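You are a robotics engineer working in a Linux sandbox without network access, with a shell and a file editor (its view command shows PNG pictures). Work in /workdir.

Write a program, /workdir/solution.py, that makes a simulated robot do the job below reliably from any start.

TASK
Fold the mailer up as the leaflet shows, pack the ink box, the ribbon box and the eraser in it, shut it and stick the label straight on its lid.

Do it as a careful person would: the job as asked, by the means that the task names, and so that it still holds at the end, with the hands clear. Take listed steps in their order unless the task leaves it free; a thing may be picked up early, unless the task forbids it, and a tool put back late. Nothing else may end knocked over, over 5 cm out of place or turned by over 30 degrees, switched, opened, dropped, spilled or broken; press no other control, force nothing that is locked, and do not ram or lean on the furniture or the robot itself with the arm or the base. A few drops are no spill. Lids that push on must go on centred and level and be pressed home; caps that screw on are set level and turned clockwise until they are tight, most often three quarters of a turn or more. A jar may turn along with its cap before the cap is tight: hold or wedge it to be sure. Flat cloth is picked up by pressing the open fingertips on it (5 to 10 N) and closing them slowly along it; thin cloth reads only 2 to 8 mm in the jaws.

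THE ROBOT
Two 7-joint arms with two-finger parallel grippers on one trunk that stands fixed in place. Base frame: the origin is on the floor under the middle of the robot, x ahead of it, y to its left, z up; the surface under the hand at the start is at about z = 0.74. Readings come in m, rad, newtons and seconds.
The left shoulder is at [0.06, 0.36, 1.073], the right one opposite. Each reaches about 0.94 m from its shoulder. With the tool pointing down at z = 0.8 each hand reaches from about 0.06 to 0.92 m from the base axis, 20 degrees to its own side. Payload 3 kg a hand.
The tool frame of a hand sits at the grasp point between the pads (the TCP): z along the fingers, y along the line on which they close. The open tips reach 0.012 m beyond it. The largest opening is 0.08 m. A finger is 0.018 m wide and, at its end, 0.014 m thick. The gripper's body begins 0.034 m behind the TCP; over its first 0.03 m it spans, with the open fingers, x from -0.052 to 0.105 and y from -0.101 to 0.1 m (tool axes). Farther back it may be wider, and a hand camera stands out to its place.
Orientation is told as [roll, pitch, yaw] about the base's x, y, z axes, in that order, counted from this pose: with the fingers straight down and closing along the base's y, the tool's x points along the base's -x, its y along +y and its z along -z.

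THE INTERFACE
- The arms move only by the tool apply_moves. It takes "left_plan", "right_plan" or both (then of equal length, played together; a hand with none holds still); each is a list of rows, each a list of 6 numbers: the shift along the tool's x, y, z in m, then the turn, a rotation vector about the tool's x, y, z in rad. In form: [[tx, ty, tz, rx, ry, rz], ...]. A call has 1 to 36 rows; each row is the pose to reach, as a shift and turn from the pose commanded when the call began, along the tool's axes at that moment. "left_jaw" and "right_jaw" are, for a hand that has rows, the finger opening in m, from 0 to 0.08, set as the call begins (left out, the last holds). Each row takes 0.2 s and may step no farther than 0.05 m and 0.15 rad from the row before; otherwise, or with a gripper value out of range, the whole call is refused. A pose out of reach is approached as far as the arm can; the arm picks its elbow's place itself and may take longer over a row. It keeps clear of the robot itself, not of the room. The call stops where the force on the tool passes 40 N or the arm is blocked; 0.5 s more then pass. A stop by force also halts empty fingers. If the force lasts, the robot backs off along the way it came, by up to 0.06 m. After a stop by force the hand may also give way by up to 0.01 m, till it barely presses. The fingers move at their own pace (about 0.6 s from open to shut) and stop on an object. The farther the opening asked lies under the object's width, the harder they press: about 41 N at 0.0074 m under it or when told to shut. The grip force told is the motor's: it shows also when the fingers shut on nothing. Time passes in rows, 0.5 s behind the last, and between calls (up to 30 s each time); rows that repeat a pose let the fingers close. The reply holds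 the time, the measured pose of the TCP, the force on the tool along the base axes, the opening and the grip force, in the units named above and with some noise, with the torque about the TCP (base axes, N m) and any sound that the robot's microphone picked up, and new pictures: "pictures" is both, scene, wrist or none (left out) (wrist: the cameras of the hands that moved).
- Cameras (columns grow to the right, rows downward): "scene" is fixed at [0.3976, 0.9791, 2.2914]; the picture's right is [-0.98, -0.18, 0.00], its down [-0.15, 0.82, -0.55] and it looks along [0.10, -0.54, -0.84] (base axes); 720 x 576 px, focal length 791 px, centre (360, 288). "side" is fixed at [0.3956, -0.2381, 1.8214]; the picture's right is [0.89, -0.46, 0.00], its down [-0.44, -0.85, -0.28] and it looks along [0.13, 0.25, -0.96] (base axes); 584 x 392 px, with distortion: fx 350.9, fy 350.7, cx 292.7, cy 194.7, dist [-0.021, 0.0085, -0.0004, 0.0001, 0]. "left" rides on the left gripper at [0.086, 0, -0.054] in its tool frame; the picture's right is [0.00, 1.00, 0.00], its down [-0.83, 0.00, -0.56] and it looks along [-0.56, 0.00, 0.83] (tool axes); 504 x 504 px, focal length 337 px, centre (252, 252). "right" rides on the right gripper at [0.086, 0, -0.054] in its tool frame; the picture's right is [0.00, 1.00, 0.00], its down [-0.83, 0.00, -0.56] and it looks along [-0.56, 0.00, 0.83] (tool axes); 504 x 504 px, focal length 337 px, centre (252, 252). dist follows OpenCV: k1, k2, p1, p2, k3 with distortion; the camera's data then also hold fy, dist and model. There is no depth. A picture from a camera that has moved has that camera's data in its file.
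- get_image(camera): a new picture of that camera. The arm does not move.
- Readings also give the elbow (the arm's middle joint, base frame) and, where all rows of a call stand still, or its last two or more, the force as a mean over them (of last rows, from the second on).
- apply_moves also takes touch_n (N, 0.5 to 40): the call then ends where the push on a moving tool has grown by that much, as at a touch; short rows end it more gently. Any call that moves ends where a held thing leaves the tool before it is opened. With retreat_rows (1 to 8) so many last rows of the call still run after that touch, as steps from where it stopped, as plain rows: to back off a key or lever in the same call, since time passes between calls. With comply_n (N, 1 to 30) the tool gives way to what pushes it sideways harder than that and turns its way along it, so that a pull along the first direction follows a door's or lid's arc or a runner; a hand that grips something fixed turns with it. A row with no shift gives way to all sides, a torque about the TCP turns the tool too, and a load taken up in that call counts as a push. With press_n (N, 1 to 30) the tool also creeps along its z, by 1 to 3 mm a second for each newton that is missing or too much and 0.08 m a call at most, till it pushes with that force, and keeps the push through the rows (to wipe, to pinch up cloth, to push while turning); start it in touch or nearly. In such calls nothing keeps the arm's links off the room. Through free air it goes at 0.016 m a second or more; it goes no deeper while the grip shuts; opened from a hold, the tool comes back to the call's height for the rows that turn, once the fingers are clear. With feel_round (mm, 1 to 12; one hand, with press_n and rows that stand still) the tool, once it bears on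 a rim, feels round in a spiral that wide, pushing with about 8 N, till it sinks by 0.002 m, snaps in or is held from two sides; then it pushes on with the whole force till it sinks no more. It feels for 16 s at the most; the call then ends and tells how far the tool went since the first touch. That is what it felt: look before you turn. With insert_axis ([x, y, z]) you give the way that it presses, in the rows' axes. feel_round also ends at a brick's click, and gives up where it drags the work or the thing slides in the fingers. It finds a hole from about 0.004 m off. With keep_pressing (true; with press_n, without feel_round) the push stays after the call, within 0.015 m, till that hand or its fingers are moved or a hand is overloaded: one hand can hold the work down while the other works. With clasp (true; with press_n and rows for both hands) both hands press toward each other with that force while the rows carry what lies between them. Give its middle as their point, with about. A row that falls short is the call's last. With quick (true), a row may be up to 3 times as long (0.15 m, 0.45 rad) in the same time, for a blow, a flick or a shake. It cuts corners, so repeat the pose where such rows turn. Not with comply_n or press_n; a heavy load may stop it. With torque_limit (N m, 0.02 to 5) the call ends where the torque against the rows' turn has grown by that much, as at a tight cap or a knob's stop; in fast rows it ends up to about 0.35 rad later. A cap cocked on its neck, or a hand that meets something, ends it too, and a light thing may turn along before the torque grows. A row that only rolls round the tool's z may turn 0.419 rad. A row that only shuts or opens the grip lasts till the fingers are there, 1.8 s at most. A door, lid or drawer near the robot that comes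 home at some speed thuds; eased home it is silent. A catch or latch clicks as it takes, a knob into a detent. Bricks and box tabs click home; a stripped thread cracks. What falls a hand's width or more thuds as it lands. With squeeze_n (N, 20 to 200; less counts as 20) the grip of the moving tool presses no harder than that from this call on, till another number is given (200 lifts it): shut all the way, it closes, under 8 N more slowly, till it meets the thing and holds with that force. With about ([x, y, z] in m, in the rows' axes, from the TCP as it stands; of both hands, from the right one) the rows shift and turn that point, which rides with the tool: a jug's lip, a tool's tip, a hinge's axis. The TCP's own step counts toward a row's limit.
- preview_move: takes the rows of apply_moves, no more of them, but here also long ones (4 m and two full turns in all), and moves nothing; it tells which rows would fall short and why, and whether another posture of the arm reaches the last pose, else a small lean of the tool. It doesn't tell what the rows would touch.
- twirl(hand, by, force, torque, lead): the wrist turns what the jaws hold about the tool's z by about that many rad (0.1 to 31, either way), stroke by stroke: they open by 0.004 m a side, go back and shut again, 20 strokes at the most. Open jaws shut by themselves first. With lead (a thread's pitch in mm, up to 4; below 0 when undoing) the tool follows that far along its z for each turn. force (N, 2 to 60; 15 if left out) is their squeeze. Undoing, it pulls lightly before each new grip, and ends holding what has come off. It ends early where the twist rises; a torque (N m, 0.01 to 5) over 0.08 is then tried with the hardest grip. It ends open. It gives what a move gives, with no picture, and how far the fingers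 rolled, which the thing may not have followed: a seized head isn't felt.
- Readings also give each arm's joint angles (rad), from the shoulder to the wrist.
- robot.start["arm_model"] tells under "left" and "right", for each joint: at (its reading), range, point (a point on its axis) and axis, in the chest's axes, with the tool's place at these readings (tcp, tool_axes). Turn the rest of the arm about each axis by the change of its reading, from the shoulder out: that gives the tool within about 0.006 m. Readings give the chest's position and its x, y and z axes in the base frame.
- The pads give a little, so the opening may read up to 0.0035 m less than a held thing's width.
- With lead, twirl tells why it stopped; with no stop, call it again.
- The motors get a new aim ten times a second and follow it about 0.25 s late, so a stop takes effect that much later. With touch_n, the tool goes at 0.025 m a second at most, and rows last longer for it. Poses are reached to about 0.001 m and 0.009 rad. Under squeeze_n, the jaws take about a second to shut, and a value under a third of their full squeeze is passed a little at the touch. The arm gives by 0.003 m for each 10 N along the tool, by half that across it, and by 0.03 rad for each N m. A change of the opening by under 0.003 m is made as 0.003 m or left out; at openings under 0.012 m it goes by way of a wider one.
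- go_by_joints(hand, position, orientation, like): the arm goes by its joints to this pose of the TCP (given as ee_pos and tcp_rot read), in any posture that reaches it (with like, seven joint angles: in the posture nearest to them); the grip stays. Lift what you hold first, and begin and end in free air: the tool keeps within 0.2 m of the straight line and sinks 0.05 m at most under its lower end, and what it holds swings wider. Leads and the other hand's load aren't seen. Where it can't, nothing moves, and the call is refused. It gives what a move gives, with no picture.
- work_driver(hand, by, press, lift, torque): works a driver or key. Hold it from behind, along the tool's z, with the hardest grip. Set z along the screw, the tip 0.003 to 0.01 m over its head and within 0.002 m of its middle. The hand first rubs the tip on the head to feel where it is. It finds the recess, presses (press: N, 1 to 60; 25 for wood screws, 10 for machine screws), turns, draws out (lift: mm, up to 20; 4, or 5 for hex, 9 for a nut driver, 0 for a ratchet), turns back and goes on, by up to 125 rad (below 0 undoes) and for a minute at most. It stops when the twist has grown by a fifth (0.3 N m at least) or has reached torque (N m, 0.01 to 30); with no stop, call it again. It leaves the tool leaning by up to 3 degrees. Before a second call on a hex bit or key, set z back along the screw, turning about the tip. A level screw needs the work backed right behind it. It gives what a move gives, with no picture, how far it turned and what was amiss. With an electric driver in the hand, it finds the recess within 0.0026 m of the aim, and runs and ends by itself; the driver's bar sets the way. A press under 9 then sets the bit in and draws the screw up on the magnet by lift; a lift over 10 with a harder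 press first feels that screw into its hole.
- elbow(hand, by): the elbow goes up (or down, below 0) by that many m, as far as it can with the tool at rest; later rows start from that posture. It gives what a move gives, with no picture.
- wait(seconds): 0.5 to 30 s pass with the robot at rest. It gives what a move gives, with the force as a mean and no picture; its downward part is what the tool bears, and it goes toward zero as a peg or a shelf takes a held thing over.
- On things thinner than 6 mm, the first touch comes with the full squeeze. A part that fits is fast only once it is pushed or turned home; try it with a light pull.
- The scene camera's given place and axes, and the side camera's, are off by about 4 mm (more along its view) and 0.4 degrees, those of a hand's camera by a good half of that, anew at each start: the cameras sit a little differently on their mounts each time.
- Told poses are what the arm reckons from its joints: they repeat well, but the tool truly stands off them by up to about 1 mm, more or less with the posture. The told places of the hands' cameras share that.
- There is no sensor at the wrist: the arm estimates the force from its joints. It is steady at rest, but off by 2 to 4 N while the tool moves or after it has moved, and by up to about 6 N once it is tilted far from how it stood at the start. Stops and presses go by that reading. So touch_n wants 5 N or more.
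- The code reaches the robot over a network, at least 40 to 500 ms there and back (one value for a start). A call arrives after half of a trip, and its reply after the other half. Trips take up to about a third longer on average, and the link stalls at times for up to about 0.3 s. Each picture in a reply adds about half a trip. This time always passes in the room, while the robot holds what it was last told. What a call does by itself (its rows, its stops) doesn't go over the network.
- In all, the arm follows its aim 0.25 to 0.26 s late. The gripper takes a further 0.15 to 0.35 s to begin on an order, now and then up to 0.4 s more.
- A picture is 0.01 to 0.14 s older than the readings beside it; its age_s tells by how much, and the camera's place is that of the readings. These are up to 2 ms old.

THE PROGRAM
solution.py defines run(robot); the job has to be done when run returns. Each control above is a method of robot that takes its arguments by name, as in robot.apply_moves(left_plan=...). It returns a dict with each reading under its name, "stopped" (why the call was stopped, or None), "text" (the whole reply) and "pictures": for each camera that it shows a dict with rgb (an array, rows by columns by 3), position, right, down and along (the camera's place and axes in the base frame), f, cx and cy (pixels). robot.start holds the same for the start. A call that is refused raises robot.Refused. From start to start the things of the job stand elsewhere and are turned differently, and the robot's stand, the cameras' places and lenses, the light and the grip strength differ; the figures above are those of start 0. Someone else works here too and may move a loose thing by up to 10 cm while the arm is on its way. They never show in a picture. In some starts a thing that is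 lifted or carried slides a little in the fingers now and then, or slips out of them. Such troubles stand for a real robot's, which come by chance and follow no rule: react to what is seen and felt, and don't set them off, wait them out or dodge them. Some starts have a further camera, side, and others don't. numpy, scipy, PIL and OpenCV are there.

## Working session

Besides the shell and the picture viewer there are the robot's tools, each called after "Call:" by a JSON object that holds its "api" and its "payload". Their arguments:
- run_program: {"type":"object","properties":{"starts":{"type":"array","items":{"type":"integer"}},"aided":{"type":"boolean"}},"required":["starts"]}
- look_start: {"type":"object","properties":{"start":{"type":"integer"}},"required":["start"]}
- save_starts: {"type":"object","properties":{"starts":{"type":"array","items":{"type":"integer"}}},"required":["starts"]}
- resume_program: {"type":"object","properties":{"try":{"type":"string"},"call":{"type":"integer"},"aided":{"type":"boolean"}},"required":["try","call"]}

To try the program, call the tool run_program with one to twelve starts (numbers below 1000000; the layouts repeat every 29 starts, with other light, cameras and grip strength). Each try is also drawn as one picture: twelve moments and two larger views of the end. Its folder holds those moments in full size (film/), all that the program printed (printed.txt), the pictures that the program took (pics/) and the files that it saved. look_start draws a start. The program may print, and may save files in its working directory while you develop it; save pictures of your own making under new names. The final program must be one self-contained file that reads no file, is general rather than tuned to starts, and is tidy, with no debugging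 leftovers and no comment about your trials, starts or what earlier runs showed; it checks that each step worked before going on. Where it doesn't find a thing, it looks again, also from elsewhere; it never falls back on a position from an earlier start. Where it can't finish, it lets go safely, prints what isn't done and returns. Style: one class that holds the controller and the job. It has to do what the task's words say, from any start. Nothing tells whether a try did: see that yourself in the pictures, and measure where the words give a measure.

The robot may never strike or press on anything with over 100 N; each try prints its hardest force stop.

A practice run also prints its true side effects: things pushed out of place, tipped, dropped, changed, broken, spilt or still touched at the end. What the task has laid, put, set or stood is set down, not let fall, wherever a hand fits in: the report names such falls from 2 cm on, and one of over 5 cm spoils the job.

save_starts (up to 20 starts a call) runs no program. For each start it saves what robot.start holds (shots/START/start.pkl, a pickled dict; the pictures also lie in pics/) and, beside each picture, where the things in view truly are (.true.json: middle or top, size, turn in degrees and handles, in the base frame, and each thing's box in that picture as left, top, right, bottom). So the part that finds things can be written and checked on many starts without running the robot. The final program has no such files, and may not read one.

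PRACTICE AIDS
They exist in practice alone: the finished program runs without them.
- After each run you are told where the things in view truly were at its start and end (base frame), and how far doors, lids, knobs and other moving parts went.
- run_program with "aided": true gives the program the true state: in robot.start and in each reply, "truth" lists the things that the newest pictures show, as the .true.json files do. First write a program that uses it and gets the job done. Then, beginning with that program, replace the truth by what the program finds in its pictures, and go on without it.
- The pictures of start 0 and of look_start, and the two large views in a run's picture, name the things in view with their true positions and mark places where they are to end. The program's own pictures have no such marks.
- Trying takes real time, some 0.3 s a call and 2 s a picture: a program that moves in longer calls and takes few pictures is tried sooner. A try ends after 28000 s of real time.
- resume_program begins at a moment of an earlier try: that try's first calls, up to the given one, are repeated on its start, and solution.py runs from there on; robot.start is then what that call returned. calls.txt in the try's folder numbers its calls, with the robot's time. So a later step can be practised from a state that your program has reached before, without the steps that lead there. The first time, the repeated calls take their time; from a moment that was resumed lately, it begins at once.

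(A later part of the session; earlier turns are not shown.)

```bash
cd /workdir; cat src/a_head.py src/b_motion.py
```

```text
"""Folds the mailer, packs it, shuts it and labels it.

Lengths are in mm and angles in degrees. A hand's pose is a 4x4 matrix with the tool's axes
and its origin between the fingertips. The mailer's frame has its origin under the middle of
the base panel, y toward the lid and z up.
"""
import re

import cv2
import numpy as np
from scipy.optimize import least_squares
from scipy.spatial.transform import Rotation

TABLE = 740.0
TIP = 12.0
PIXEL = 0.5
HANDS = ('left', 'right')
SIGN = {'left': -1, 'right': 1}
PARTNER = {'left': 'right', 'right': 'left'}
SHOULDER = {name: np.array([60, -360 * sign, 1073]) for name, sign in SIGN.items()}
WRIST = 219
DOWN = np.diag([1.0, -1.0, -1.0])
CAMERA = np.array([86.0, 0.0, -54.0 - TIP])
CAMERA_AXIS = np.array([-0.56, 0.0, 0.83])

CARD = 3.0
# name: parent, direction away from the hinge, the hinge's place in that direction, outline when flat
MIDDLE_PANELS = {
    'base': (None, None, None, [(93.3, -51.5), (93.3, 51.5)]),
    'front': ('base', (0, -1), 51.5, [(90, -107.5), (90, -51.5)]),
    'back': ('base', (0, 1), 51.5, [(90, 51.5), (90, 108.3)]),
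    'lid': ('back', (0, 1), 108.3, [(82, 108.3), (82, 208)]),
    'tuck': ('lid', (0, 1), 208, [(76.5, 208), (76.5, 236), (74.5, 244.5), (70, 250.5), (62, 255.5), (54, 257)]),
}
EAR = [(90, 54), (132.5, 54), (136, 58), (136, 89), (113, 103.5), (90, 105)]
SIDE_PANELS = {
    'front ear': ('front', 90, [(x, -y) for x, y in EAR]),
    'back ear': ('back', 90, EAR),
    'wing': ('lid', 82, [(82, 110), (90, 111.5), (99, 116), (108, 123.5), (120, 138), (128.5, 152), (128.5, 183), (82, 199)]),
    'outer': ('base', 93.3, [(93.3, -52.5), (150.4, -52.5), (150.4, 52.5), (93.3, 52.5)]),
    'ridge': ('outer', 150.4, [(150.4, -48.5), (157.1, -48.5), (157.1, 48.5), (150.4, 48.5)]),
    'inner': ('ridge', 157.1, [(157.1, -48.3), (210, -45.7), (210, 45.7), (157.1, 48.3)]),
}
PANELS = {name: (parent, out, hinge, np.array(half + [(-x, y) for x, y in half[::-1]]))
          for name, (parent, out, hinge, half) in MIDDLE_PANELS.items()}
PANELS.update({f'{side} {name}': (parent if parent in MIDDLE_PANELS else f'{side} {parent}', (sign, 0), hinge,
                                  np.array(outline) * [sign, 1])
               for side, sign in SIGN.items() for name, (parent, hinge, outline) in SIDE_PANELS.items()})
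HINGES = list(PANELS)[1:]
ITEMS = {'ink box': (72, 44, 18), 'ribbon box': (76, 40, 17), 'eraser': (66, 30, 17)}
FEEDER = 59
AIR = (560, -300, TABLE + 230)

CELL = 5
GRID = np.stack(np.meshgrid(np.arange(100, 1050, CELL), np.arange(-700, 750, CELL), [TABLE], indexing='ij'), -1)[:, :, 0]
# What the hands sweep while they fold, in the mailer's frame: near the table, and lower than an item.
WORK_ZONE = [(90, -135), (305, -50), (305, 20), (250, 200), (125, 305), (25, 315)]
LOW_ZONE = [(90, -140), (280, -50), (280, 20), (150, 200), (40, 290)]
HAND_OUTLINE = np.array([(x, y, 0) for x in (-26, 26) for y in np.linspace(-102, 102, 9)]
                        + [(x, y, 0) for x in (-53, 65, 106) for y in (-19, 19)] + [(0, -102, 0), (0, 102, 0)])


def cos(degrees):
    return np.cos(np.radians(degrees))


def sin(degrees):
    return np.sin(np.radians(degrees))


def spin(vector):
    """The turn given by a rotation vector in rad."""
    return cv2.Rodrigues(np.asarray(vector, float))[0]


def rot(axis, degrees):
    """The turn about the axis 'x', 'y' or 'z'."""
    return spin(np.radians(degrees) * np.eye(3)['xyz'.index(axis)])


def pose(point, turn=np.eye(3), at=(0, 0, 0)):
    """The pose with this turn whose own point `at` lies at `point`."""
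    matrix = np.eye(4)
    matrix[:3, :3] = turn
    matrix[:3, 3] = np.asarray(point, float) - turn @ np.asarray(at, float)
    return matrix


def hand(azimuth, lean=0, roll=0):
    """Fingers down, camera toward `azimuth`; the body leans that way and rolls to its left."""
    return rot('z', azimuth) @ rot('y', lean) @ rot('x', -roll) @ DOWN


def flat(x, y, yaw):
    """A frame on the table."""
    return pose([x, y, TABLE], rot('z', yaw))


def polar(radius, degrees, across=0):
    """The point at `radius` along a ray and `across` behind it (clockwise)."""
    return np.array([radius * cos(degrees) + across * sin(degrees), radius * sin(degrees) - across * cos(degrees)])


def raised(target, height):
    return pose([0, 0, height]) @ target


def heading(matrix):
    return np.degrees(np.arctan2(matrix[1, 0], matrix[0, 0]))


def corners(*spans):
    return np.stack(np.meshgrid(*spans), -1).reshape(-1, len(spans))


def apply(matrix, points):
    return np.asarray(points, float) @ matrix[:3, :3].T + matrix[:3, 3]


def climb(score, place, steps):
    """The frame in the plane of `place` with the best score nearby, by ever smaller shifts and turns."""
    for step in steps:
        moves = [pose([x, y, 0], rot('z', yaw)) for x, y, yaw in step * np.r_[np.eye(3), -np.eye(3)]]
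        for _ in range(15):
            best = max([place] + [place @ move for move in moves], key=score)
            if best is place:
                break
            place = best
    return place


def wrap(degrees, period=360):
    return (degrees + period / 2) % period - period / 2


class MailerJob:
    """The controller of both arms and the job that they do."""

    def __init__(self, robot):
        self.robot = robot
        self.reading = robot.start
        self.aim = {name: self.measured(name) for name in HANDS}
        self.jaw = {}
        self.mount = {name: np.eye(4) for name in HANDS}
        self.grey = {}
        self.brown = {name: np.array([0.23, -0.015]) for name in HANDS}
        self.base = None
        self.main, self.other = 'right', 'left'
        self.items = {}
        self.label = self.grip = self.edge = self.room = self.footing = None
        self.label_grips = [(0, 0), (0, -25), (180, 0), (180, -35), (180, -50), (0, -45)]
        self.angle = dict.fromkeys(HINGES, 0.0)

    # ---------------------------------------------------------------- moving

    def measured(self, name):
        turn = Rotation.from_euler('xyz', self.reading[name + '_tcp_rot']).as_matrix() @ hand(180)
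        return pose(1000 * np.array(self.reading[name + '_ee_pos']), turn, (0, 0, -TIP))

    def rows(self, name, poses):
        """The poses as rows of apply_moves."""
        shift = pose([0, 0, -TIP])
        start = np.linalg.inv(self.aim[name] @ shift)
        steps = [start @ target @ shift for target in poses]
        return [[*(step[:3, 3] / 1000).tolist(), *Rotation.from_matrix(step[:3, :3]).as_rotvec().tolist()]
                for step in steps]

    def subdivide(self, paths, step, turn):
        """Paths of equal length whose rows are at most `step` mm and `turn` degrees apart."""
        legs = max(len(path) for path in paths.values())
        paths = {name: [self.aim[name], *path, *[path[-1]] * (legs - len(path))] for name, path in paths.items()}
        result = {name: [] for name in paths}
        for leg in range(legs):
            ends = {name: (path[leg], path[leg + 1]) for name, path in paths.items()}
            turns = {name: Rotation.from_matrix(a[:3, :3].T @ b[:3, :3]) for name, (a, b) in ends.items()}
            count = max(max(np.linalg.norm(b[:3, 3] - a[:3, 3]) / step, np.degrees(turns[name].magnitude()) / turn)
                        for name, (a, b) in ends.items())
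            count = int(np.ceil(count - 1e-6))
            for name, (a, b) in ends.items():
                for part in np.arange(1, count + 1) / count:
                    result[name].append(pose(a[:3, 3] + part * (b[:3, 3] - a[:3, 3]),
                                             a[:3, :3] @ (turns[name] ** part).as_matrix()))
        return result

    def move(self, paths, step=30, turn=7, rest=1, jaw=None, patient=True, **options):
        """Takes the hands through their poses. Returns whether a touch that was asked for ended it.
        Card that slips under a finger gives a jolt that stops both arms; after one such stop they go on."""
        paths = {name: path + [paths[name][-1]] * (rest + (not path)) for name, path in self.subdivide(paths, step, turn).items()}
        orders = {}
        for name in paths:
            if jaw not in (None, self.jaw.get(name)):
                self.jaw[name], orders[name + '_jaw'] = jaw, jaw / 1000
        while any(paths.values()):
            plans = {name: self.rows(name, path[:22]) for name, path in paths.items()}
            count = len(next(iter(plans.values())))
            self.reading = self.robot.apply_moves(**{name + '_plan': rows for name, rows in plans.items()},
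                                                  **orders, **options)
            stop = self.reading['stopped']
            if not stop and 'out of reach' not in self.reading['text']:
                orders = {}
                self.aim.update({name: path[count - 1] for name, path in paths.items()})
                paths = {name: path[count:] for name, path in paths.items()}
                continue
            before, self.aim = self.aim, {name: self.measured(name) for name in HANDS}
            if orders:
                self.jaw.update(dict.fromkeys(paths))
            if not stop:
                raise RuntimeError('a pose is out of reach')
            if 'as was asked' in stop:
                return True
            if 'left the tool' not in stop:
                if not patient or max(np.linalg.norm(self.reading[name + '_wrist_force']) for name in HANDS) > 25:
                    raise RuntimeError(stop)
                patient = False
            for name in before.keys() - paths.keys():
                if np.linalg.norm((before[name] - self.aim[name])[:3, 3]) > 2:
                    self.move({name: [before[name]]}, step=3, patient=False)
            row = re.search(r'row (\d+)', stop)
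            count = max(int(row.group(1)) - 2, 0) if row else count - 1
            return self.move({name: path[count:] for name, path in paths.items()}, step, turn, 4, jaw, patient, **options)
        return False

    def settle(self, targets, **options):
        """Moves through free air and takes up what the hands stand off their aim."""
        self.move({name: [target] for name, target in targets.items()}, step=20, rest=2, **options)
        self.aim.update({name: self.measured(name) for name in targets})

    @staticmethod
    def twist(name, target):
        """The hand's heading, counted outward from straight ahead, in the range that its wrist can turn through."""
        side = np.cross(target[:3, 1], [0, 0, -1])
        return wrap(-SIGN[name] * np.degrees(np.arctan2(side[1], side[0])) - 125) + 125

    @staticmethod
    def roomy(name, target):
        """The pose, shifted ahead as far as it takes to keep the wrist off the shoulder."""
        while True:
            offset = apply(target, (0, 0, -WRIST)) - SHOULDER[name]
            along = offset @ target[:3, 2]
            if np.hypot(along, np.sqrt(offset @ offset - along ** 2) - 88) > 185:
                return target
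            target = pose([3, 0, 0]) @ target

    def travel(self, name, target, height=110, jaw=None):
        """Goes up, out to its own side, along while it turns the way round that the wrist allows, in and down."""
        start, sign, via = self.aim[name], SIGN[name], []
        twists = self.twist(name, start), self.twist(name, target)
        if np.linalg.norm((target - start)[:2, 3]) > 25 or np.ptp(twists) > 20:
            first, last = (raised(end, max(TABLE + height - end[2, 3], 0)) for end in (start, target))
            out, back = (pose([0, -sign * max(sign * (end - self.aim[PARTNER[name]])[1, 3] + 280, 0), 0]) @ end
                         for end in (first, last))
            halfway = [pose((out + back)[:3, 3] / 2, hand(-sign * np.mean(twists)))] * int(np.ptp(twists) > 140)
            way = [self.roomy(name, step) for step in self.subdivide({name: [first, out, *halfway, back]}, 40, 8)[name]]
            try:
                self.move({name: way}, step=48, turn=8.1, rest=0, jaw=jaw)
            except RuntimeError as trouble:
                if 'out of reach' not in str(trouble) or self.aim[name][2, 3] < TABLE + 150:
                    raise
                self.straighten(name, self.roomy(name, raised(back, max(TABLE + 240 - back[2, 3], 0))))
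            if back[2, 2] < -cos(32):
                self.straighten(name)
            via = [last]
        self.move({name: [*via, target]}, rest=2, jaw=jaw)
        self.aim[name] = self.measured(name)

    def withdraw(self, name):
        self.travel(name, pose([480, -380 * SIGN[name], 1040], hand(180)), height=200)

    def straighten(self, name, goal=None):
        """Brings the elbow up and a little outward, away from the other arm; the hand ends at `goal`, or where it is."""
        target, joints = self.aim[name] if goal is None else goal, np.array(self.reading[name + '_joint angles'])
        x, y = (apply(target, (0, 0, -WRIST)) - SHOULDER[name])[:2]
        bearing = SIGN[name] * np.arctan2(y, x)
        like = np.array([bearing - 0.2, joints[1], 0.2, joints[3], 0, max(joints[5], 0.5),
                         np.radians(self.twist(name, target) - 180) + bearing])
        if goal is None and abs(joints[2] - like[2]) < 0.25 and abs(joints[4]) < 2:
            return
        angles = Rotation.from_matrix(target[:3, :3] @ hand(180).T).as_euler('xyz')
        try:
            self.reading = self.robot.go_by_joints(hand=name, position=(apply(target, (0, 0, -TIP)) / 1000).tolist(),
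                                                   orientation=angles.tolist(), like=like.tolist())
        except self.robot.Refused:
            return
        self.aim[name] = self.measured(name)

    def recover(self, trouble):
        """Sets down what is carried, lets go and lifts both hands after a step has failed."""
        print('trouble:', trouble)
        self.aim = {name: self.measured(name) for name in HANDS}
        for name in HANDS:
            try:
                if self.reading[name + '_opening'] > 0.02 and self.jaw.get(name) == 0:
                    self.move({name: [raised(self.aim[name], TABLE + 5 - self.aim[name][2, 3])]}, step=5, touch_n=6)
                if self.aim[name][2, 3] < TABLE + 150:
                    self.let_go(name, 20)
            except RuntimeError as further:
                print('trouble:', further)

    def viewpoint(self, target, turn, distance):
        """The pose from which the hand's camera looks at `target`."""
        return pose(target, turn, CAMERA + distance * CAMERA_AXIS)
```

```bash
cd /workdir; cat src/c_vision.py
```

```text
    # ---------------------------------------------------------------- seeing

    def camera(self, view):
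        """The calibrated pose of the camera that took the picture."""
        return view['told'] @ self.mount[view['hand']]

    def project(self, view, points):
        local = apply(np.linalg.inv(self.camera(view)), points)
        return view['f'] * local[..., :2] / np.maximum(local[..., 2:], 1) + (view['cx'], view['cy']) - PIXEL

    @staticmethod
    def sample(image, pixels, outside=0):
        pixels = pixels.astype(np.float32)
        return cv2.remap(image, pixels[..., 0], pixels[..., 1], cv2.INTER_LINEAR, borderValue=outside)

    @staticmethod
    def paint(image, pixels, value=1):
        """Fills the convex hull of the pixels."""
        cv2.fillConvexPoly(image, cv2.convexHull(np.round(16 * pixels.clip(-4000, 4000)).astype(np.int32)), value, shift=4)

    def hand_parts(self, name):
        """The corners of boxes that enclose the hand."""
        half = 500 * self.reading[name + '_opening']
        boxes = [[(-12, 12), (sign * (half - 2), sign * (half + depth)), span]
                 for sign in (-1, 1) for depth, span in ((18, (-20, 2)), (30, (-50, -18)))]
        boxes += [[(-30, 30), (-105, 105), (-115, -44)], [(-55, 108), (-22, 22), (-105, -50)],
                  [(-55, 55), (-55, 55), (-280, -115)]]
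        return [apply(self.measured(name), corners(*box)) for box in boxes]

    def develop(self, name, picture):
        """A picture with its camera, its colours relative to the table's, and where no hand hides the view."""
        axes = np.array([picture['right'], picture['down'], picture['along']]).T
        view = {'hand': name, 'told': pose(1000 * np.array(picture['position']), Rotation.from_matrix(axes).as_matrix()),
                'f': picture['f'], 'cx': picture['cx'], 'cy': picture['cy']}
        hidden = np.zeros(picture['rgb'].shape[:2], np.uint8)
        ahead = np.linalg.inv(view['told'])
        for owner in HANDS:
            for part in self.hand_parts(owner)[:4 if owner == name else None]:
                if apply(ahead, part)[:, 2].min() > 5:
                    self.paint(hidden, self.project(view, part))
        view['clear'] = 1 - cv2.dilate(hidden, np.ones((9, 9), np.uint8))
        rgb = cv2.GaussianBlur(picture['rgb'].astype(np.float32), (0, 0), 0.7) + 2
        if name not in self.grey:
            pixels = self.project(view, GRID[(abs(GRID[..., 0] - 550) < 150) & (abs(GRID[..., 1]) < 500)][None])
            colours = self.sample(rgb, pixels)[self.sample(view['clear'], pixels) > 0]
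            shares = colours / colours.sum(1, keepdims=True)
            grey = np.full(3, 1 / 3)
            for width in (0.07, 0.04, 0.02, 0.02):
                grey = np.median(shares[np.linalg.norm(shares - grey, axis=1) < width], axis=0)
            self.grey[name] = 3 * grey
        rgb /= self.grey[name].astype(np.float32)
        view['light'] = rgb.mean(2)
        view['level'] = np.median(view['light'])
        red, green, blue = np.moveaxis(rgb / view['light'][..., None], 2, 0)
        view['tint'] = np.dstack([(red - blue) / 2, (red + blue) / 2 - green])
        view['card'] = self.cardness(view)
        return view

    def look(self, names=HANDS):
        """Fresh views from these hands."""
        self.reading = self.robot.apply_moves(**{name + '_plan': [[0.0] * 6] for name in names}, pictures='wrist')
        return [self.develop(name, self.reading['pictures'][name]) for name in names]

    def cardness(self, view):
        """From 0 to 1: how much each pixel has the card's colour."""
        brown = self.brown[view['hand']]
        share = view['tint'] @ brown / (brown @ brown)
        aside = np.linalg.norm(view['tint'] - share[..., None] * brown, axis=2)
        return (np.clip((share - 0.3) / 0.4, 0, 1) * (aside < 0.1) * (share < 1.9)).astype(np.float32)

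    @staticmethod
    def panel_frames(base, angle):
        frames = {'base': base}
        for name in HINGES:
            parent, (x, y), hinge, _ = PANELS[name]
            point = (x * hinge, y * hinge, CARD / 2)
            frames[name] = frames[parent] @ pose(point, spin(np.radians(angle[name]) * np.array([y, -x, 0])), point)
        return frames

    @staticmethod
    def panel_corners(frames, name, height):
        outline = PANELS[name][3]
        return apply(frames[name], np.c_[outline, np.full(len(outline), height)])

    def silhouette(self, view, frames):
        mask = np.zeros_like(view['clear'])
        for name in frames:
            self.paint(mask, self.project(view, np.r_[self.panel_corners(frames, name, 0),
                                                      self.panel_corners(frames, name, CARD)]))
        return mask

    def outline_errors(self, view, frames, window):
        """Points on the model's outline, their panels, how far the card's edge is seen outside them (px),
        and how they move in that direction (px per mm)."""
        points, normals, owners = [], [], []
        for name in frames:
            outline = self.panel_corners(frames, name, CARD / 2)
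            pixels = self.project(view, outline)
            edges = np.roll(pixels, -1, 0) - pixels
            lengths = np.linalg.norm(edges, axis=1) + 1e-9
            outward = edges[:, ::-1] * [1, -1] / lengths[:, None]
            outward *= np.sign(((pixels - pixels.mean(0)) * outward).sum())
            for a, b, normal, length in zip(outline, np.roll(outline, -1, 0), outward, lengths):
                count = int(min(length, np.linalg.norm(b - a)) / 4)
                points.append(a + (np.arange(count)[:, None] + 0.5) / max(count, 1) * (b - a))
                normals += [normal] * count
                owners += [name] * count
        points, normals, owners = np.concatenate(points), np.array(normals), np.array(owners)
        pixels = self.project(view, points)
        slopes = np.stack([((self.project(view, points + 0.01 * step) - pixels) * normals).sum(1) * 100
                           for step in np.eye(3)], 1)
        thickness = abs((slopes * [frames[name][:3, 2] for name in owners]).sum(1)) * CARD / 2
        offsets = np.arange(-window, window) + 0.5
        lines = pixels[:, None] + (thickness[:, None] + offsets)[..., None] * normals[:, None]
        expected = self.sample(self.silhouette(view, frames), lines)
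        keep = ((expected == (offsets < 0)) | (abs(offsets) < 2)).all(1) & self.sample(view['clear'], lines).all(1)
        errors = self.sample(view['card'], lines).sum(1) - window
        return points[keep], owners[keep], errors[keep], slopes[keep]

    def fit(self, views, loose=(), calibrate=False, windows=(16, 16, 10, 10, 6, 6, 4, 4, 4)):
        """Fits the mailer's place, the `loose` hinges and, if asked, the cameras' mounts to the card's outline.
        Returns the share of the outline that agrees."""
        loose = list(loose)
        spreads = np.array([30, 30, 0.2] + [0.3] * len(loose) + ([3] * 3 + [0.005] * 3) * 2 * calibrate)
        carried = {name: [name] for name in PANELS}
        for name in HINGES[::-1]:
            carried[PANELS[name][0]] += carried[name]
        total = np.zeros(len(spreads))
        if calibrate:
            total[-12:] = np.ravel([[mount[:3, 3], Rotation.from_matrix(mount[:3, :3]).as_rotvec()] for mount in self.mount.values()])
        for window in windows:
            frames = self.panel_frames(self.base, self.angle)
            blocks, errors = [], []
            for view in views:
                points, owners, error, slopes = self.outline_errors(view, frames, window)
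                block = np.zeros((len(points), len(spreads)))
                block[:, :2] = slopes[:, :2]
                block[:, 2] = np.cross(points - self.base[:3, 3], slopes)[:, 2]
                for column, name in enumerate(loose, 3):
                    _, (x, y), hinge, _ = PANELS[name]
                    arms = points - apply(frames[name], (x * hinge, y * hinge, CARD / 2))
                    block[:, column] = (np.cross(arms, slopes) @ frames[name][:3, :3] @ (y, -x, 0)
                                        * np.isin(owners, carried[name]))
                if calibrate:
                    camera, first = self.camera(view), 3 + len(loose) + 6 * HANDS.index(view['hand'])
                    block[:, first:first + 3] = -slopes @ camera[:3, :3]
                    block[:, first + 3:first + 6] = -np.cross(points - camera[:3, 3], slopes) @ camera[:3, :3]
                blocks.append(block)
                errors.append(error)
            block, errors = np.concatenate(blocks), np.concatenate(errors)
            weights = 0.2 / (1 + (errors / (0.3 * window)) ** 2) ** (2 if window < 10 else 0.5)
            change = np.linalg.solve(block.T * weights @ block + np.diag(spreads ** -2.0),
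                                     block.T @ (weights * errors) - total / spreads ** 2)
            total += change
            self.base = pose(self.base[:3, 3] + [*change[:2], 0], spin([0, 0, change[2]]) @ self.base[:3, :3])
            for name, step in zip(loose, change[3:]):
                self.angle[name] += np.degrees(step)
            for name, step in zip(HANDS, change[3 + len(loose):].reshape(-1, 6)):
                self.mount[name] = self.mount[name] @ pose(step[:3], spin(step[3:]))
        return np.mean(abs(errors) < 2) if len(errors) > 30 else 0.0

    def overlap(self, views, place, angle):
        """How well the model covers the card in the views, were it in this place and these hinges changed."""
        frames = self.panel_frames(place, {**self.angle, **angle})
        return sum((2 * view['card'][self.silhouette(view, frames) & view['clear'] > 0] - 1).sum() for view in views)

    def find_item(self, views, item):
        """The item's frame, from the outline of its colour in the view that shows it best, or None."""
        length, width, height = ITEMS[item]
        block = corners((-length / 2, length / 2), (-width / 2, width / 2), (0, height))
        directions = np.array([cos(np.arange(0, 360, 10)), sin(np.arange(0, 360, 10))])
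        best, found = 0.45, None
        for view in views:
            warm, pink = np.moveaxis(view['tint'], 2, 0)
            colour = {'ink box': warm < -0.07, 'ribbon box': (warm > 0.15) & (pink < -0.12),
                      'eraser': (warm > 0.03) & (pink > 0.09)}[item]
            colour = cv2.morphologyEx((colour & (view['light'] > 30)) * view['clear'], cv2.MORPH_OPEN, np.ones((3, 3), np.uint8))
            pale = (view['light'] > 1.45 * view['level']) & (view['card'] < 0.5)
            mask = cv2.morphologyEx((colour | pale) & view['clear'], cv2.MORPH_OPEN, np.ones((3, 3), np.uint8))
            count, labels = cv2.connectedComponents(cv2.morphologyEx(mask, cv2.MORPH_CLOSE, np.ones((5, 5), np.uint8)))
            votes = np.bincount(labels[colour > 0], minlength=count)[1:]
            for label in [1 + index for index in np.argsort(-votes)[:3] if votes[index] > 80]:
                pixels = np.argwhere(labels == label)[:, ::-1]
                centre = self.ground(view, pixels.mean(0), height)
                if not 100 < centre[0] < 1000 or abs(centre[1]) > 700:
                    continue
                reach = pixels @ directions
                trusted = self.sample(view['clear'], (pixels[reach.argmax(0)] + 3 * directions.T)[None])[0]

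                def errors(guess):
                    shown = self.project(view, apply(flat(*guess[:3]), block))
                    return np.r_[((shown @ directions).max(0) - reach.max(0) + guess[3]) * (0.05 + trusted), guess[3]]

                place = flat(*min((least_squares(errors, [*centre[:2], yaw, 0], loss='soft_l1') for yaw in (0, 60, 120)),
                                  key=lambda result: result.cost).x[:3])
                model, seen = np.zeros_like(mask), np.zeros_like(mask)
                self.paint(model, self.project(view, apply(place, block)))
                self.paint(seen, pixels)
                score = (model & seen).sum() / (model | seen).sum() * trusted.mean()
                if score > best:
                    best, found = score, place
        return found

    def ground(self, view, pixel, height):
        """Where the pixel's ray meets the level `height` above the table."""
        camera = self.camera(view)
        ray = camera[:3, :3] @ [*(pixel + PIXEL - (view['cx'], view['cy'])), view['f']]
        return camera[:3, 3] + ray * (TABLE + height - camera[2, 3]) / ray[2]
```

```bash
cd /workdir; cat src/d_table.py
```

```text
    # ---------------------------------------------------------------- the table

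    @staticmethod
    def cells(points):
        """The map's column and row at these points."""
        return (np.asarray(points)[..., 1::-1] - GRID[0, 0, 1::-1]) / CELL

    def lookup(self, chart, points):
        column, row = np.moveaxis(np.round(self.cells(points)).astype(int), -1, 0)
        return chart[row.clip(0, chart.shape[0] - 1), column.clip(0, chart.shape[1] - 1)]

    @staticmethod
    def distances(mask):
        """The distance of each cell from the mask, negative inside it."""
        mask = np.uint8(mask)
        return CELL * (cv2.distanceTransform(1 - mask, cv2.DIST_L2, 5) - cv2.distanceTransform(mask, cv2.DIST_L2, 5))

    def footprint(self, places):
        """The cells that the flat blank covers in any of these frames."""
        mask = np.zeros(GRID.shape[:2], np.uint8)
        for place in places:
            for name in PANELS:
                self.paint(mask, self.cells(self.panel_corners({name: place}, name, 0)))
        return mask

    def item_outline(self, item):
        length, width, _ = ITEMS[item]
        return apply(self.items[item], corners(np.linspace(-length, length, 5) / 2, np.linspace(-width, width, 3) / 2, [0]))

    def overview(self, shift=0):
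        """Views of the whole table from above."""
        views = []
        for x, y, lean in ((400, 280, -28), (540, 150, -20)):
            for name in HANDS:
                self.travel(name, pose([x, shift - y * SIGN[name], 1250], hand(180, lean), CAMERA), jaw=80)
            views += self.look()
        return views

    def find_blank(self, views):
        """Locates the flat blank anywhere on the table."""
        pixels = [self.project(view, GRID) for view in views]
        seen = sum(self.sample(view['clear'], at) for view, at in zip(views, pixels))
        card = sum(self.sample((2 * view['card'] - 1) * view['clear'], at) for view, at in zip(views, pixels))
        card = (card / np.maximum(seen, 1)).astype(np.float32)
        best, middle = -np.inf, 56
        for yaw in range(0, 360, 4):
            template = self.footprint([flat(*GRID[middle, middle, :2], yaw)])[:2 * middle + 1, :2 * middle + 1]
            score = cv2.filter2D(card, -1, template / template.sum(), borderType=cv2.BORDER_CONSTANT)
            if score.max() > best:
                best, self.base = score.max(), flat(*GRID.reshape(-1, 3)[score.argmax(), :2], yaw)
        if best < 0.5:
            return False
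        for name in HANDS:
            own = [view for view in views if view['hand'] == name]
            frames = self.panel_frames(self.base, self.angle)
            tints = np.concatenate([view['tint'][cv2.erode(self.silhouette(view, frames) & view['clear'],
                                                           np.ones((15, 15), np.uint8)) > 0] for view in own])
            if len(tints) > 500:
                self.brown[name] = np.median(tints, axis=0)
            for view in own:
                view['card'] = self.cardness(view)
        self.fit(views, windows=(12, 12, 8, 8))
        return True

    def chart(self, views):
        """Maps the table's near edge, the distance from things that must not be touched, and the distance
        from where the table is not free."""
        bare = np.zeros(GRID.shape[:2], np.uint8)
        for view in views:
            neutral = np.linalg.norm(cv2.blur(view['tint'], (5, 5)), axis=2) < 0.04
            light = view['light'] / np.median(view['light'][neutral & (view['clear'] > 0)])
            even = cv2.morphologyEx(np.log(light), cv2.MORPH_GRADIENT, np.ones((3, 3), np.uint8)) < 0.12
            mask = np.uint8(neutral & even & (light > 0.5) & (light < 1.4)) & view['clear']
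            _, labels, stats, _ = cv2.connectedComponentsWithStats(cv2.erode(mask, np.ones((5, 5), np.uint8)), connectivity=4)
            mask = np.uint8((stats[:, cv2.CC_STAT_AREA] > 2500)[labels] & (labels > 0))
            bare |= self.sample(cv2.dilate(mask, np.ones((7, 7), np.uint8)), self.project(view, GRID))
        loose = self.footprint([self.base])
        for item in self.items:
            self.paint(loose, self.cells(self.item_outline(item)))
        free = bare | cv2.dilate(loose, np.ones((7, 7), np.uint8))
        share = free[:, abs(GRID[0, :, 1]) < 450].mean(1) - 0.65
        first = np.cumsum(share[GRID[:, 0, 0] < 550][::-1])[::-1].argmax()
        self.edge = GRID[first, 0, 0]
        free[:first + 2] = 1
        blocked = cv2.morphologyEx(1 - free, cv2.MORPH_OPEN, np.ones((4, 4), np.uint8))
        _, regions = cv2.connectedComponents(1 - blocked, connectivity=4)
        blocked = regions != self.lookup(regions, self.base[:3, 3])
        blocked[GRID[..., 0] < 150] = True
        self.room = self.distances(blocked)
        self.footing = self.distances(blocked | (GRID[..., 0] < self.edge))

    def survey(self):
        """Finds the flat blank, the items and the free table; looks from elsewhere if one is missing."""
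        for shift in (0, 90, -90):
            views = self.overview(shift)
            found = {item: self.find_item(views, item) for item in ITEMS}
            if self.find_blank(views) and all(place is not None for place in found.values()):
                self.items, self.label = found, self.spot_label(views)
                return self.chart(views)
        raise RuntimeError('the blank and the three items were not all found')

    def rim(self, places):
        """Points along the flat blank's edge for each of the places (x, y, yaw)."""
        contour = max(cv2.findContours(self.footprint([flat(500, 0, 0)]), cv2.RETR_EXTERNAL, cv2.CHAIN_APPROX_NONE)[0],
                      key=len)[::3, 0]
        return self.spread(GRID[contour[:, 1], contour[:, 0], :2] - (500, 0), places)

    @staticmethod
    def spread(points, places):
        """The mailer's points (x, y) in the world for each of the places (x, y, yaw)."""
        x, y, yaw = np.moveaxis(np.asarray(places, float)[..., None], -2, 0)
        u, v = np.transpose(points)
        return np.stack([x + u * cos(yaw) - v * sin(yaw), y + u * sin(yaw) + v * cos(yaw)], -1)

    def work_place(self):
        """Where to fold: lid away from the robot, the hands' sweep clear, the front wall on the table."""
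        places = corners(np.arange(330, 600, 5), np.arange(-40, 180, 5), [-90])
        zone = np.array(WORK_ZONE + [(-x, y) for x, y in WORK_ZONE[::-1]])
        zone = np.linspace(zone, np.roll(zone, 1, 0), 12).reshape(-1, 2)
        clearance = self.lookup(self.room, self.spread(zone, places)).min(1)
        cost = (np.maximum(15 - clearance, 0) / 2) ** 2 + (np.maximum(self.edge + 140 - places[:, 0], 0) / 3) ** 2
        cost += (((places[:, :2] - (470, 20)) / (25, 40)) ** 2).sum(1)
        return places[cost.argmin()].astype(float)

    def route(self, goal):
        """Places that take the blank to the goal: slide, turn about its middle, slide."""
        middle = [(0, 45)]
        start = np.array([*self.base[:2, 3], heading(self.base)])
        ends = self.spread(middle, [start, goal])[:, 0]
        pivots = np.r_[ends, corners(np.arange(self.edge + 90, 720, 20), np.arange(-160, 280, 20))]
        short = wrap(goal[2] - start[2])
        best, lowest = None, np.inf
        for turn in (short, short - 360 * np.sign(short)):
            steps = np.linspace(0, 1, 2 + int(abs(turn) / 5))
            yaws = start[2] + turn * np.r_[np.zeros(12), steps, np.ones(12)]
            centres = np.concatenate([np.linspace(ends[0], pivots, 12, endpoint=False), [pivots] * len(steps),
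                                      np.linspace(pivots, ends[1], 13)[1:]]).swapaxes(0, 1)
            routes = np.dstack([centres - self.spread(middle, np.c_[0 * yaws, 0 * yaws, yaws])[:, 0],
                                np.broadcast_to(yaws, centres.shape[:2])])
            clearance = self.lookup(self.room, self.rim(routes)).min(2)
            cost = (np.maximum(25 - clearance, 0) ** 2).sum(1) + 2 * abs(turn)
            cost += np.linalg.norm(np.diff(centres, axis=1), axis=2).sum(1)
            if cost.min() < lowest:
                best, lowest = routes[cost.argmin()], cost.min()
        moving = np.r_[True, abs(np.diff(best, axis=0)).max(1) > 1e-6]
        return best[moving]

    def swept(self, route):
        """The distance from all that the blank and the fingers will pass over."""
        mask = self.footprint([flat(*place) for place in route])
        self.paint(mask, self.cells(self.spread(LOW_ZONE + [(-x, y) for x, y in LOW_ZONE], route[-1])))
        return self.distances(mask)

    def comfort(self, name, target):
        """How far (mm or degrees) a pose with the fingers down is from the limits of reach and of the wrist."""
        offset = (target[:3, 3] - SHOULDER[name])[:2]
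        twist = self.twist(name, target) + SIGN[name] * np.degrees(np.arctan2(offset[1], offset[0]))
        return min(795 - np.linalg.norm(offset), np.linalg.norm(offset) - 262, 290 - twist, twist)

    def clearance(self, target):
        """How far the hand's outline is from things that must not be touched; the tray is one, once it stands."""
        outline = apply(target, HAND_OUTLINE)
        beyond = abs(apply(np.linalg.inv(self.base), outline)[:, :2] - (0, 35)) - (115, 90)
        return min(self.lookup(self.room, outline).min(), beyond.max(1).min() if self.angle['back'] > 45 else np.inf)

    def pins(self, route):
        """Fingertip poses in two opposite corners between ear and side flap, and how many places of the route
        they can take the blank through."""
        frames = [flat(*place) for place in route]
        options = []
        for across, along in ((1, 1), (1, -1), (-1, 1), (-1, -1)):
            choices = {}
            for name in HANDS:
                corner = SIGN[name] * np.array([across, along, 0])
                choices[name] = []
                for azimuth in (0, 90, 180, 270):
                    half = (14, 9, 0) if azimuth % 180 else (9, 14, 0)
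                    pin = pose(corner * (np.array([137, 53.5, 0]) + half) + (0, 0, 1.9), hand(azimuth))
                    path = [frame @ pin for frame in frames]
                    margins = [min(self.clearance(target), self.comfort(name, target),
                                   -SIGN[name] * (target[1, 3] - frame[1, 3]) - 20) for target, frame in zip(path, frames)]
                    margins = np.minimum.accumulate(margins)
                    jumps = abs(np.diff([self.twist(name, target) for target in path], prepend=self.twist(name, path[0])))
                    margins[np.cumsum(jumps > 90) > 0] = -1
                    choices[name].append((margins, pin, corner))
            for left in choices['left']:
                for right in choices['right']:
                    count = int((np.minimum(left[0], right[0]) > 0).sum())
                    ease = min(left[0][max(count - 1, 0)], 40) + min(right[0][max(count - 1, 0)], 40)
                    twists = [abs(self.twist(name, frames[count // 2] @ choice[1]) - 150)
                              for name, choice in zip(HANDS, (left, right))]
                    options.append((count + ease / 10 - sum(twists) / 200, count, {'left': left[1:], 'right': right[1:]}))
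        return max((option for option in options if option[1] > 1), key=lambda option: option[0], default=(0, 0, None))[1:]

    def slide_blank(self, route):
        """Cages the blank between two shut fingertips and takes it along the route as far as the arms allow."""
        count, pins = self.pins(route)
        if not count:
            raise RuntimeError('no room to take hold of the blank')
        outside = {name: pose(corner * 9) @ pin for name, (pin, corner) in pins.items()}
        for name in HANDS:
            self.travel(name, self.base @ raised(outside[name], 90), jaw=0)
        expected = self.base
        if self.fit(self.look(), calibrate=True) < 0.5 or np.linalg.norm((self.base - expected)[:2, 3]) > 15:
            return
        self.settle({name: self.base @ raised(outside[name], 6) for name in HANDS})
        self.move({name: [self.base @ outside[name]] for name in HANDS}, step=1)
        self.move({name: [self.base @ pin] for name, (pin, _) in pins.items()}, step=4)
        frames = [flat(*place) for place in route[1:count]]
        self.move({name: [frame @ pin for frame in frames] for name, (pin, _) in pins.items()}, step=12, turn=3, rest=2)
        self.move({name: [frames[-1] @ outside[name], frames[-1] @ raised(outside[name], 10)] for name in HANDS}, step=6)

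    # ---------------------------------------------------------------- the items

    def grip_pose(self, name, item, height, lengthwise):
        """The roomiest way to take the item, and the opening that it will read."""
        length, width, _ = ITEMS[item]
        others = [self.item_outline(other) for other in self.items if other != item]
        options = []
        for azimuth in (0, 180, 90, 270)[:4 if lengthwise and length < 70 else 2]:
            span = length if azimuth % 180 else width
            for shift in (0, 12)[:1 if azimuth % 180 else 2]:
                target = self.items[item] @ pose([0, 0, height], hand(azimuth), (-shift, 0, 0))
                fingers = apply(target, corners((-9, 9), np.array([-1, 1]) * (min(span + 22, 80) / 2 + 14), [0]))
                gap = min([np.linalg.norm((fingers[:, None] - other)[..., :2], axis=2).min() for other in others] + [99])
                margin = min(self.clearance(target), self.comfort(name, target), gap - 8, 20)
                options.append((margin - shift / 3 - 6 * (span == length) - abs(self.twist(name, target) - 150) / 60,
                                target, span))
        return max(options, key=lambda option: option[0])[1:]

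    def pick(self, name, item, height, lengthwise=False):
        """Takes the item with the fingertips `height` above its bottom. Returns the hand's pose in the item's
        frame, or None if the item isn't where it was seen."""
        for _ in range(3):
            target, span = self.grip_pose(name, item, height, lengthwise)
            self.travel(name, raised(target, 85), height=210 if self.angle['back'] > 45 else 110, jaw=80)
            expected, found = self.items[item], self.find_item(self.look([name]), item)
            if found is None:
                return None
            self.items[item] = found
            if np.linalg.norm((found - expected)[:2, 3]) < 20:
                break
        target, span = self.grip_pose(name, item, height, lengthwise)
        if abs(wrap(heading(target) - heading(self.aim[name]))) > 20:
            self.travel(name, raised(target, 85))
        self.settle({name: raised(target, 25)}, jaw=min(span + 22, 80))
        if self.move({name: [target]}, step=5, touch_n=7):
            return None
        self.move({name: [target]}, rest=5, jaw=0)
        return np.linalg.inv(self.items[item]) @ target if self.holds(name, span) else None

    def holds(self, name, span):
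        return abs(1000 * self.reading[name + '_opening'] - span) < 7

    def let_go(self, name, play=12):
        """Opens the jaws a little and lifts the hand off."""
        self.move({name: [self.aim[name]]}, rest=4, jaw=min(round(1000 * self.reading[name + '_opening']) + play, 80))
        self.move({name: [raised(self.aim[name], 70)]}, step=20)

    def park(self, item, swept):
        """Sets an item down where nothing will pass."""
        name = self.packer(item)
        self.withdraw(PARTNER[name])
        grip = self.pick(name, item, 5, lengthwise=True)
        if grip is not None:
            here = self.aim[name]
            spots = GRID[::2, ::2].reshape(-1, 3)
            radius = np.linalg.norm(spots[:, :2] - SHOULDER[name][:2], axis=1)
            cost = np.linalg.norm(spots[:, :2] - here[:2, 3], axis=1) + 2 * np.maximum(abs(radius - 500) - 130, 0)
            cost += 40 * np.maximum(60 - self.lookup(swept, spots), 0) + 40 * np.maximum(65 - self.lookup(self.footing, spots), 0)
            for other in self.items.keys() - {item}:
                cost += 40 * np.maximum(105 - np.linalg.norm(spots[:, :2] - self.items[other][:2, 3], axis=1), 0)
            outline = apply(here, HAND_OUTLINE) - here[:3, 3]
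            cost += 20 * np.maximum(20 - self.lookup(self.room, spots[:, None] + outline).min(1), 0)
            ways = np.linspace(here[:3, 3], spots, 10)[1:, :, None]
            blocked = self.lookup(self.room, ways + outline).min((0, 2)) < 0
            best = (cost + 150 * blocked).argmin()
            there = pose([*spots[best, :2], here[2, 3]], here[:3, :3])
            lift = 90 if blocked[best] else 26
            self.move({name: [raised(here, lift), raised(there, lift), raised(there, 8)]}, step=20)
            self.move({name: [raised(there, 0.5)]}, step=3, touch_n=6)
            self.items[item] = there @ np.linalg.inv(grip)
        self.let_go(name)

    def make_room(self):
        """Clears the items away and brings the blank to the place for folding."""
        goal = None
        for _ in range(10):
            self.survey()
            wanted = self.work_place()
            if goal is None or abs(wanted - goal).max() > 30:
                goal = wanted
            arrived = abs(self.base[:2, 3] - goal[:2]).max() < 10 and abs(wrap(heading(self.base) - goal[2])) < 3
            route = self.route(goal)
            swept = self.swept(route)
            crowding = [item for item in ITEMS if self.lookup(swept, self.item_outline(item)).min() < (0 if arrived else 12)]
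            if arrived and not crowding:
                return
            try:
                for item in crowding:
                    self.park(item, swept)
                if not crowding:
                    self.slide_blank(route)
            except RuntimeError as trouble:
                self.recover(trouble)
        raise RuntimeError('the blank could not be brought to a clear place')
```

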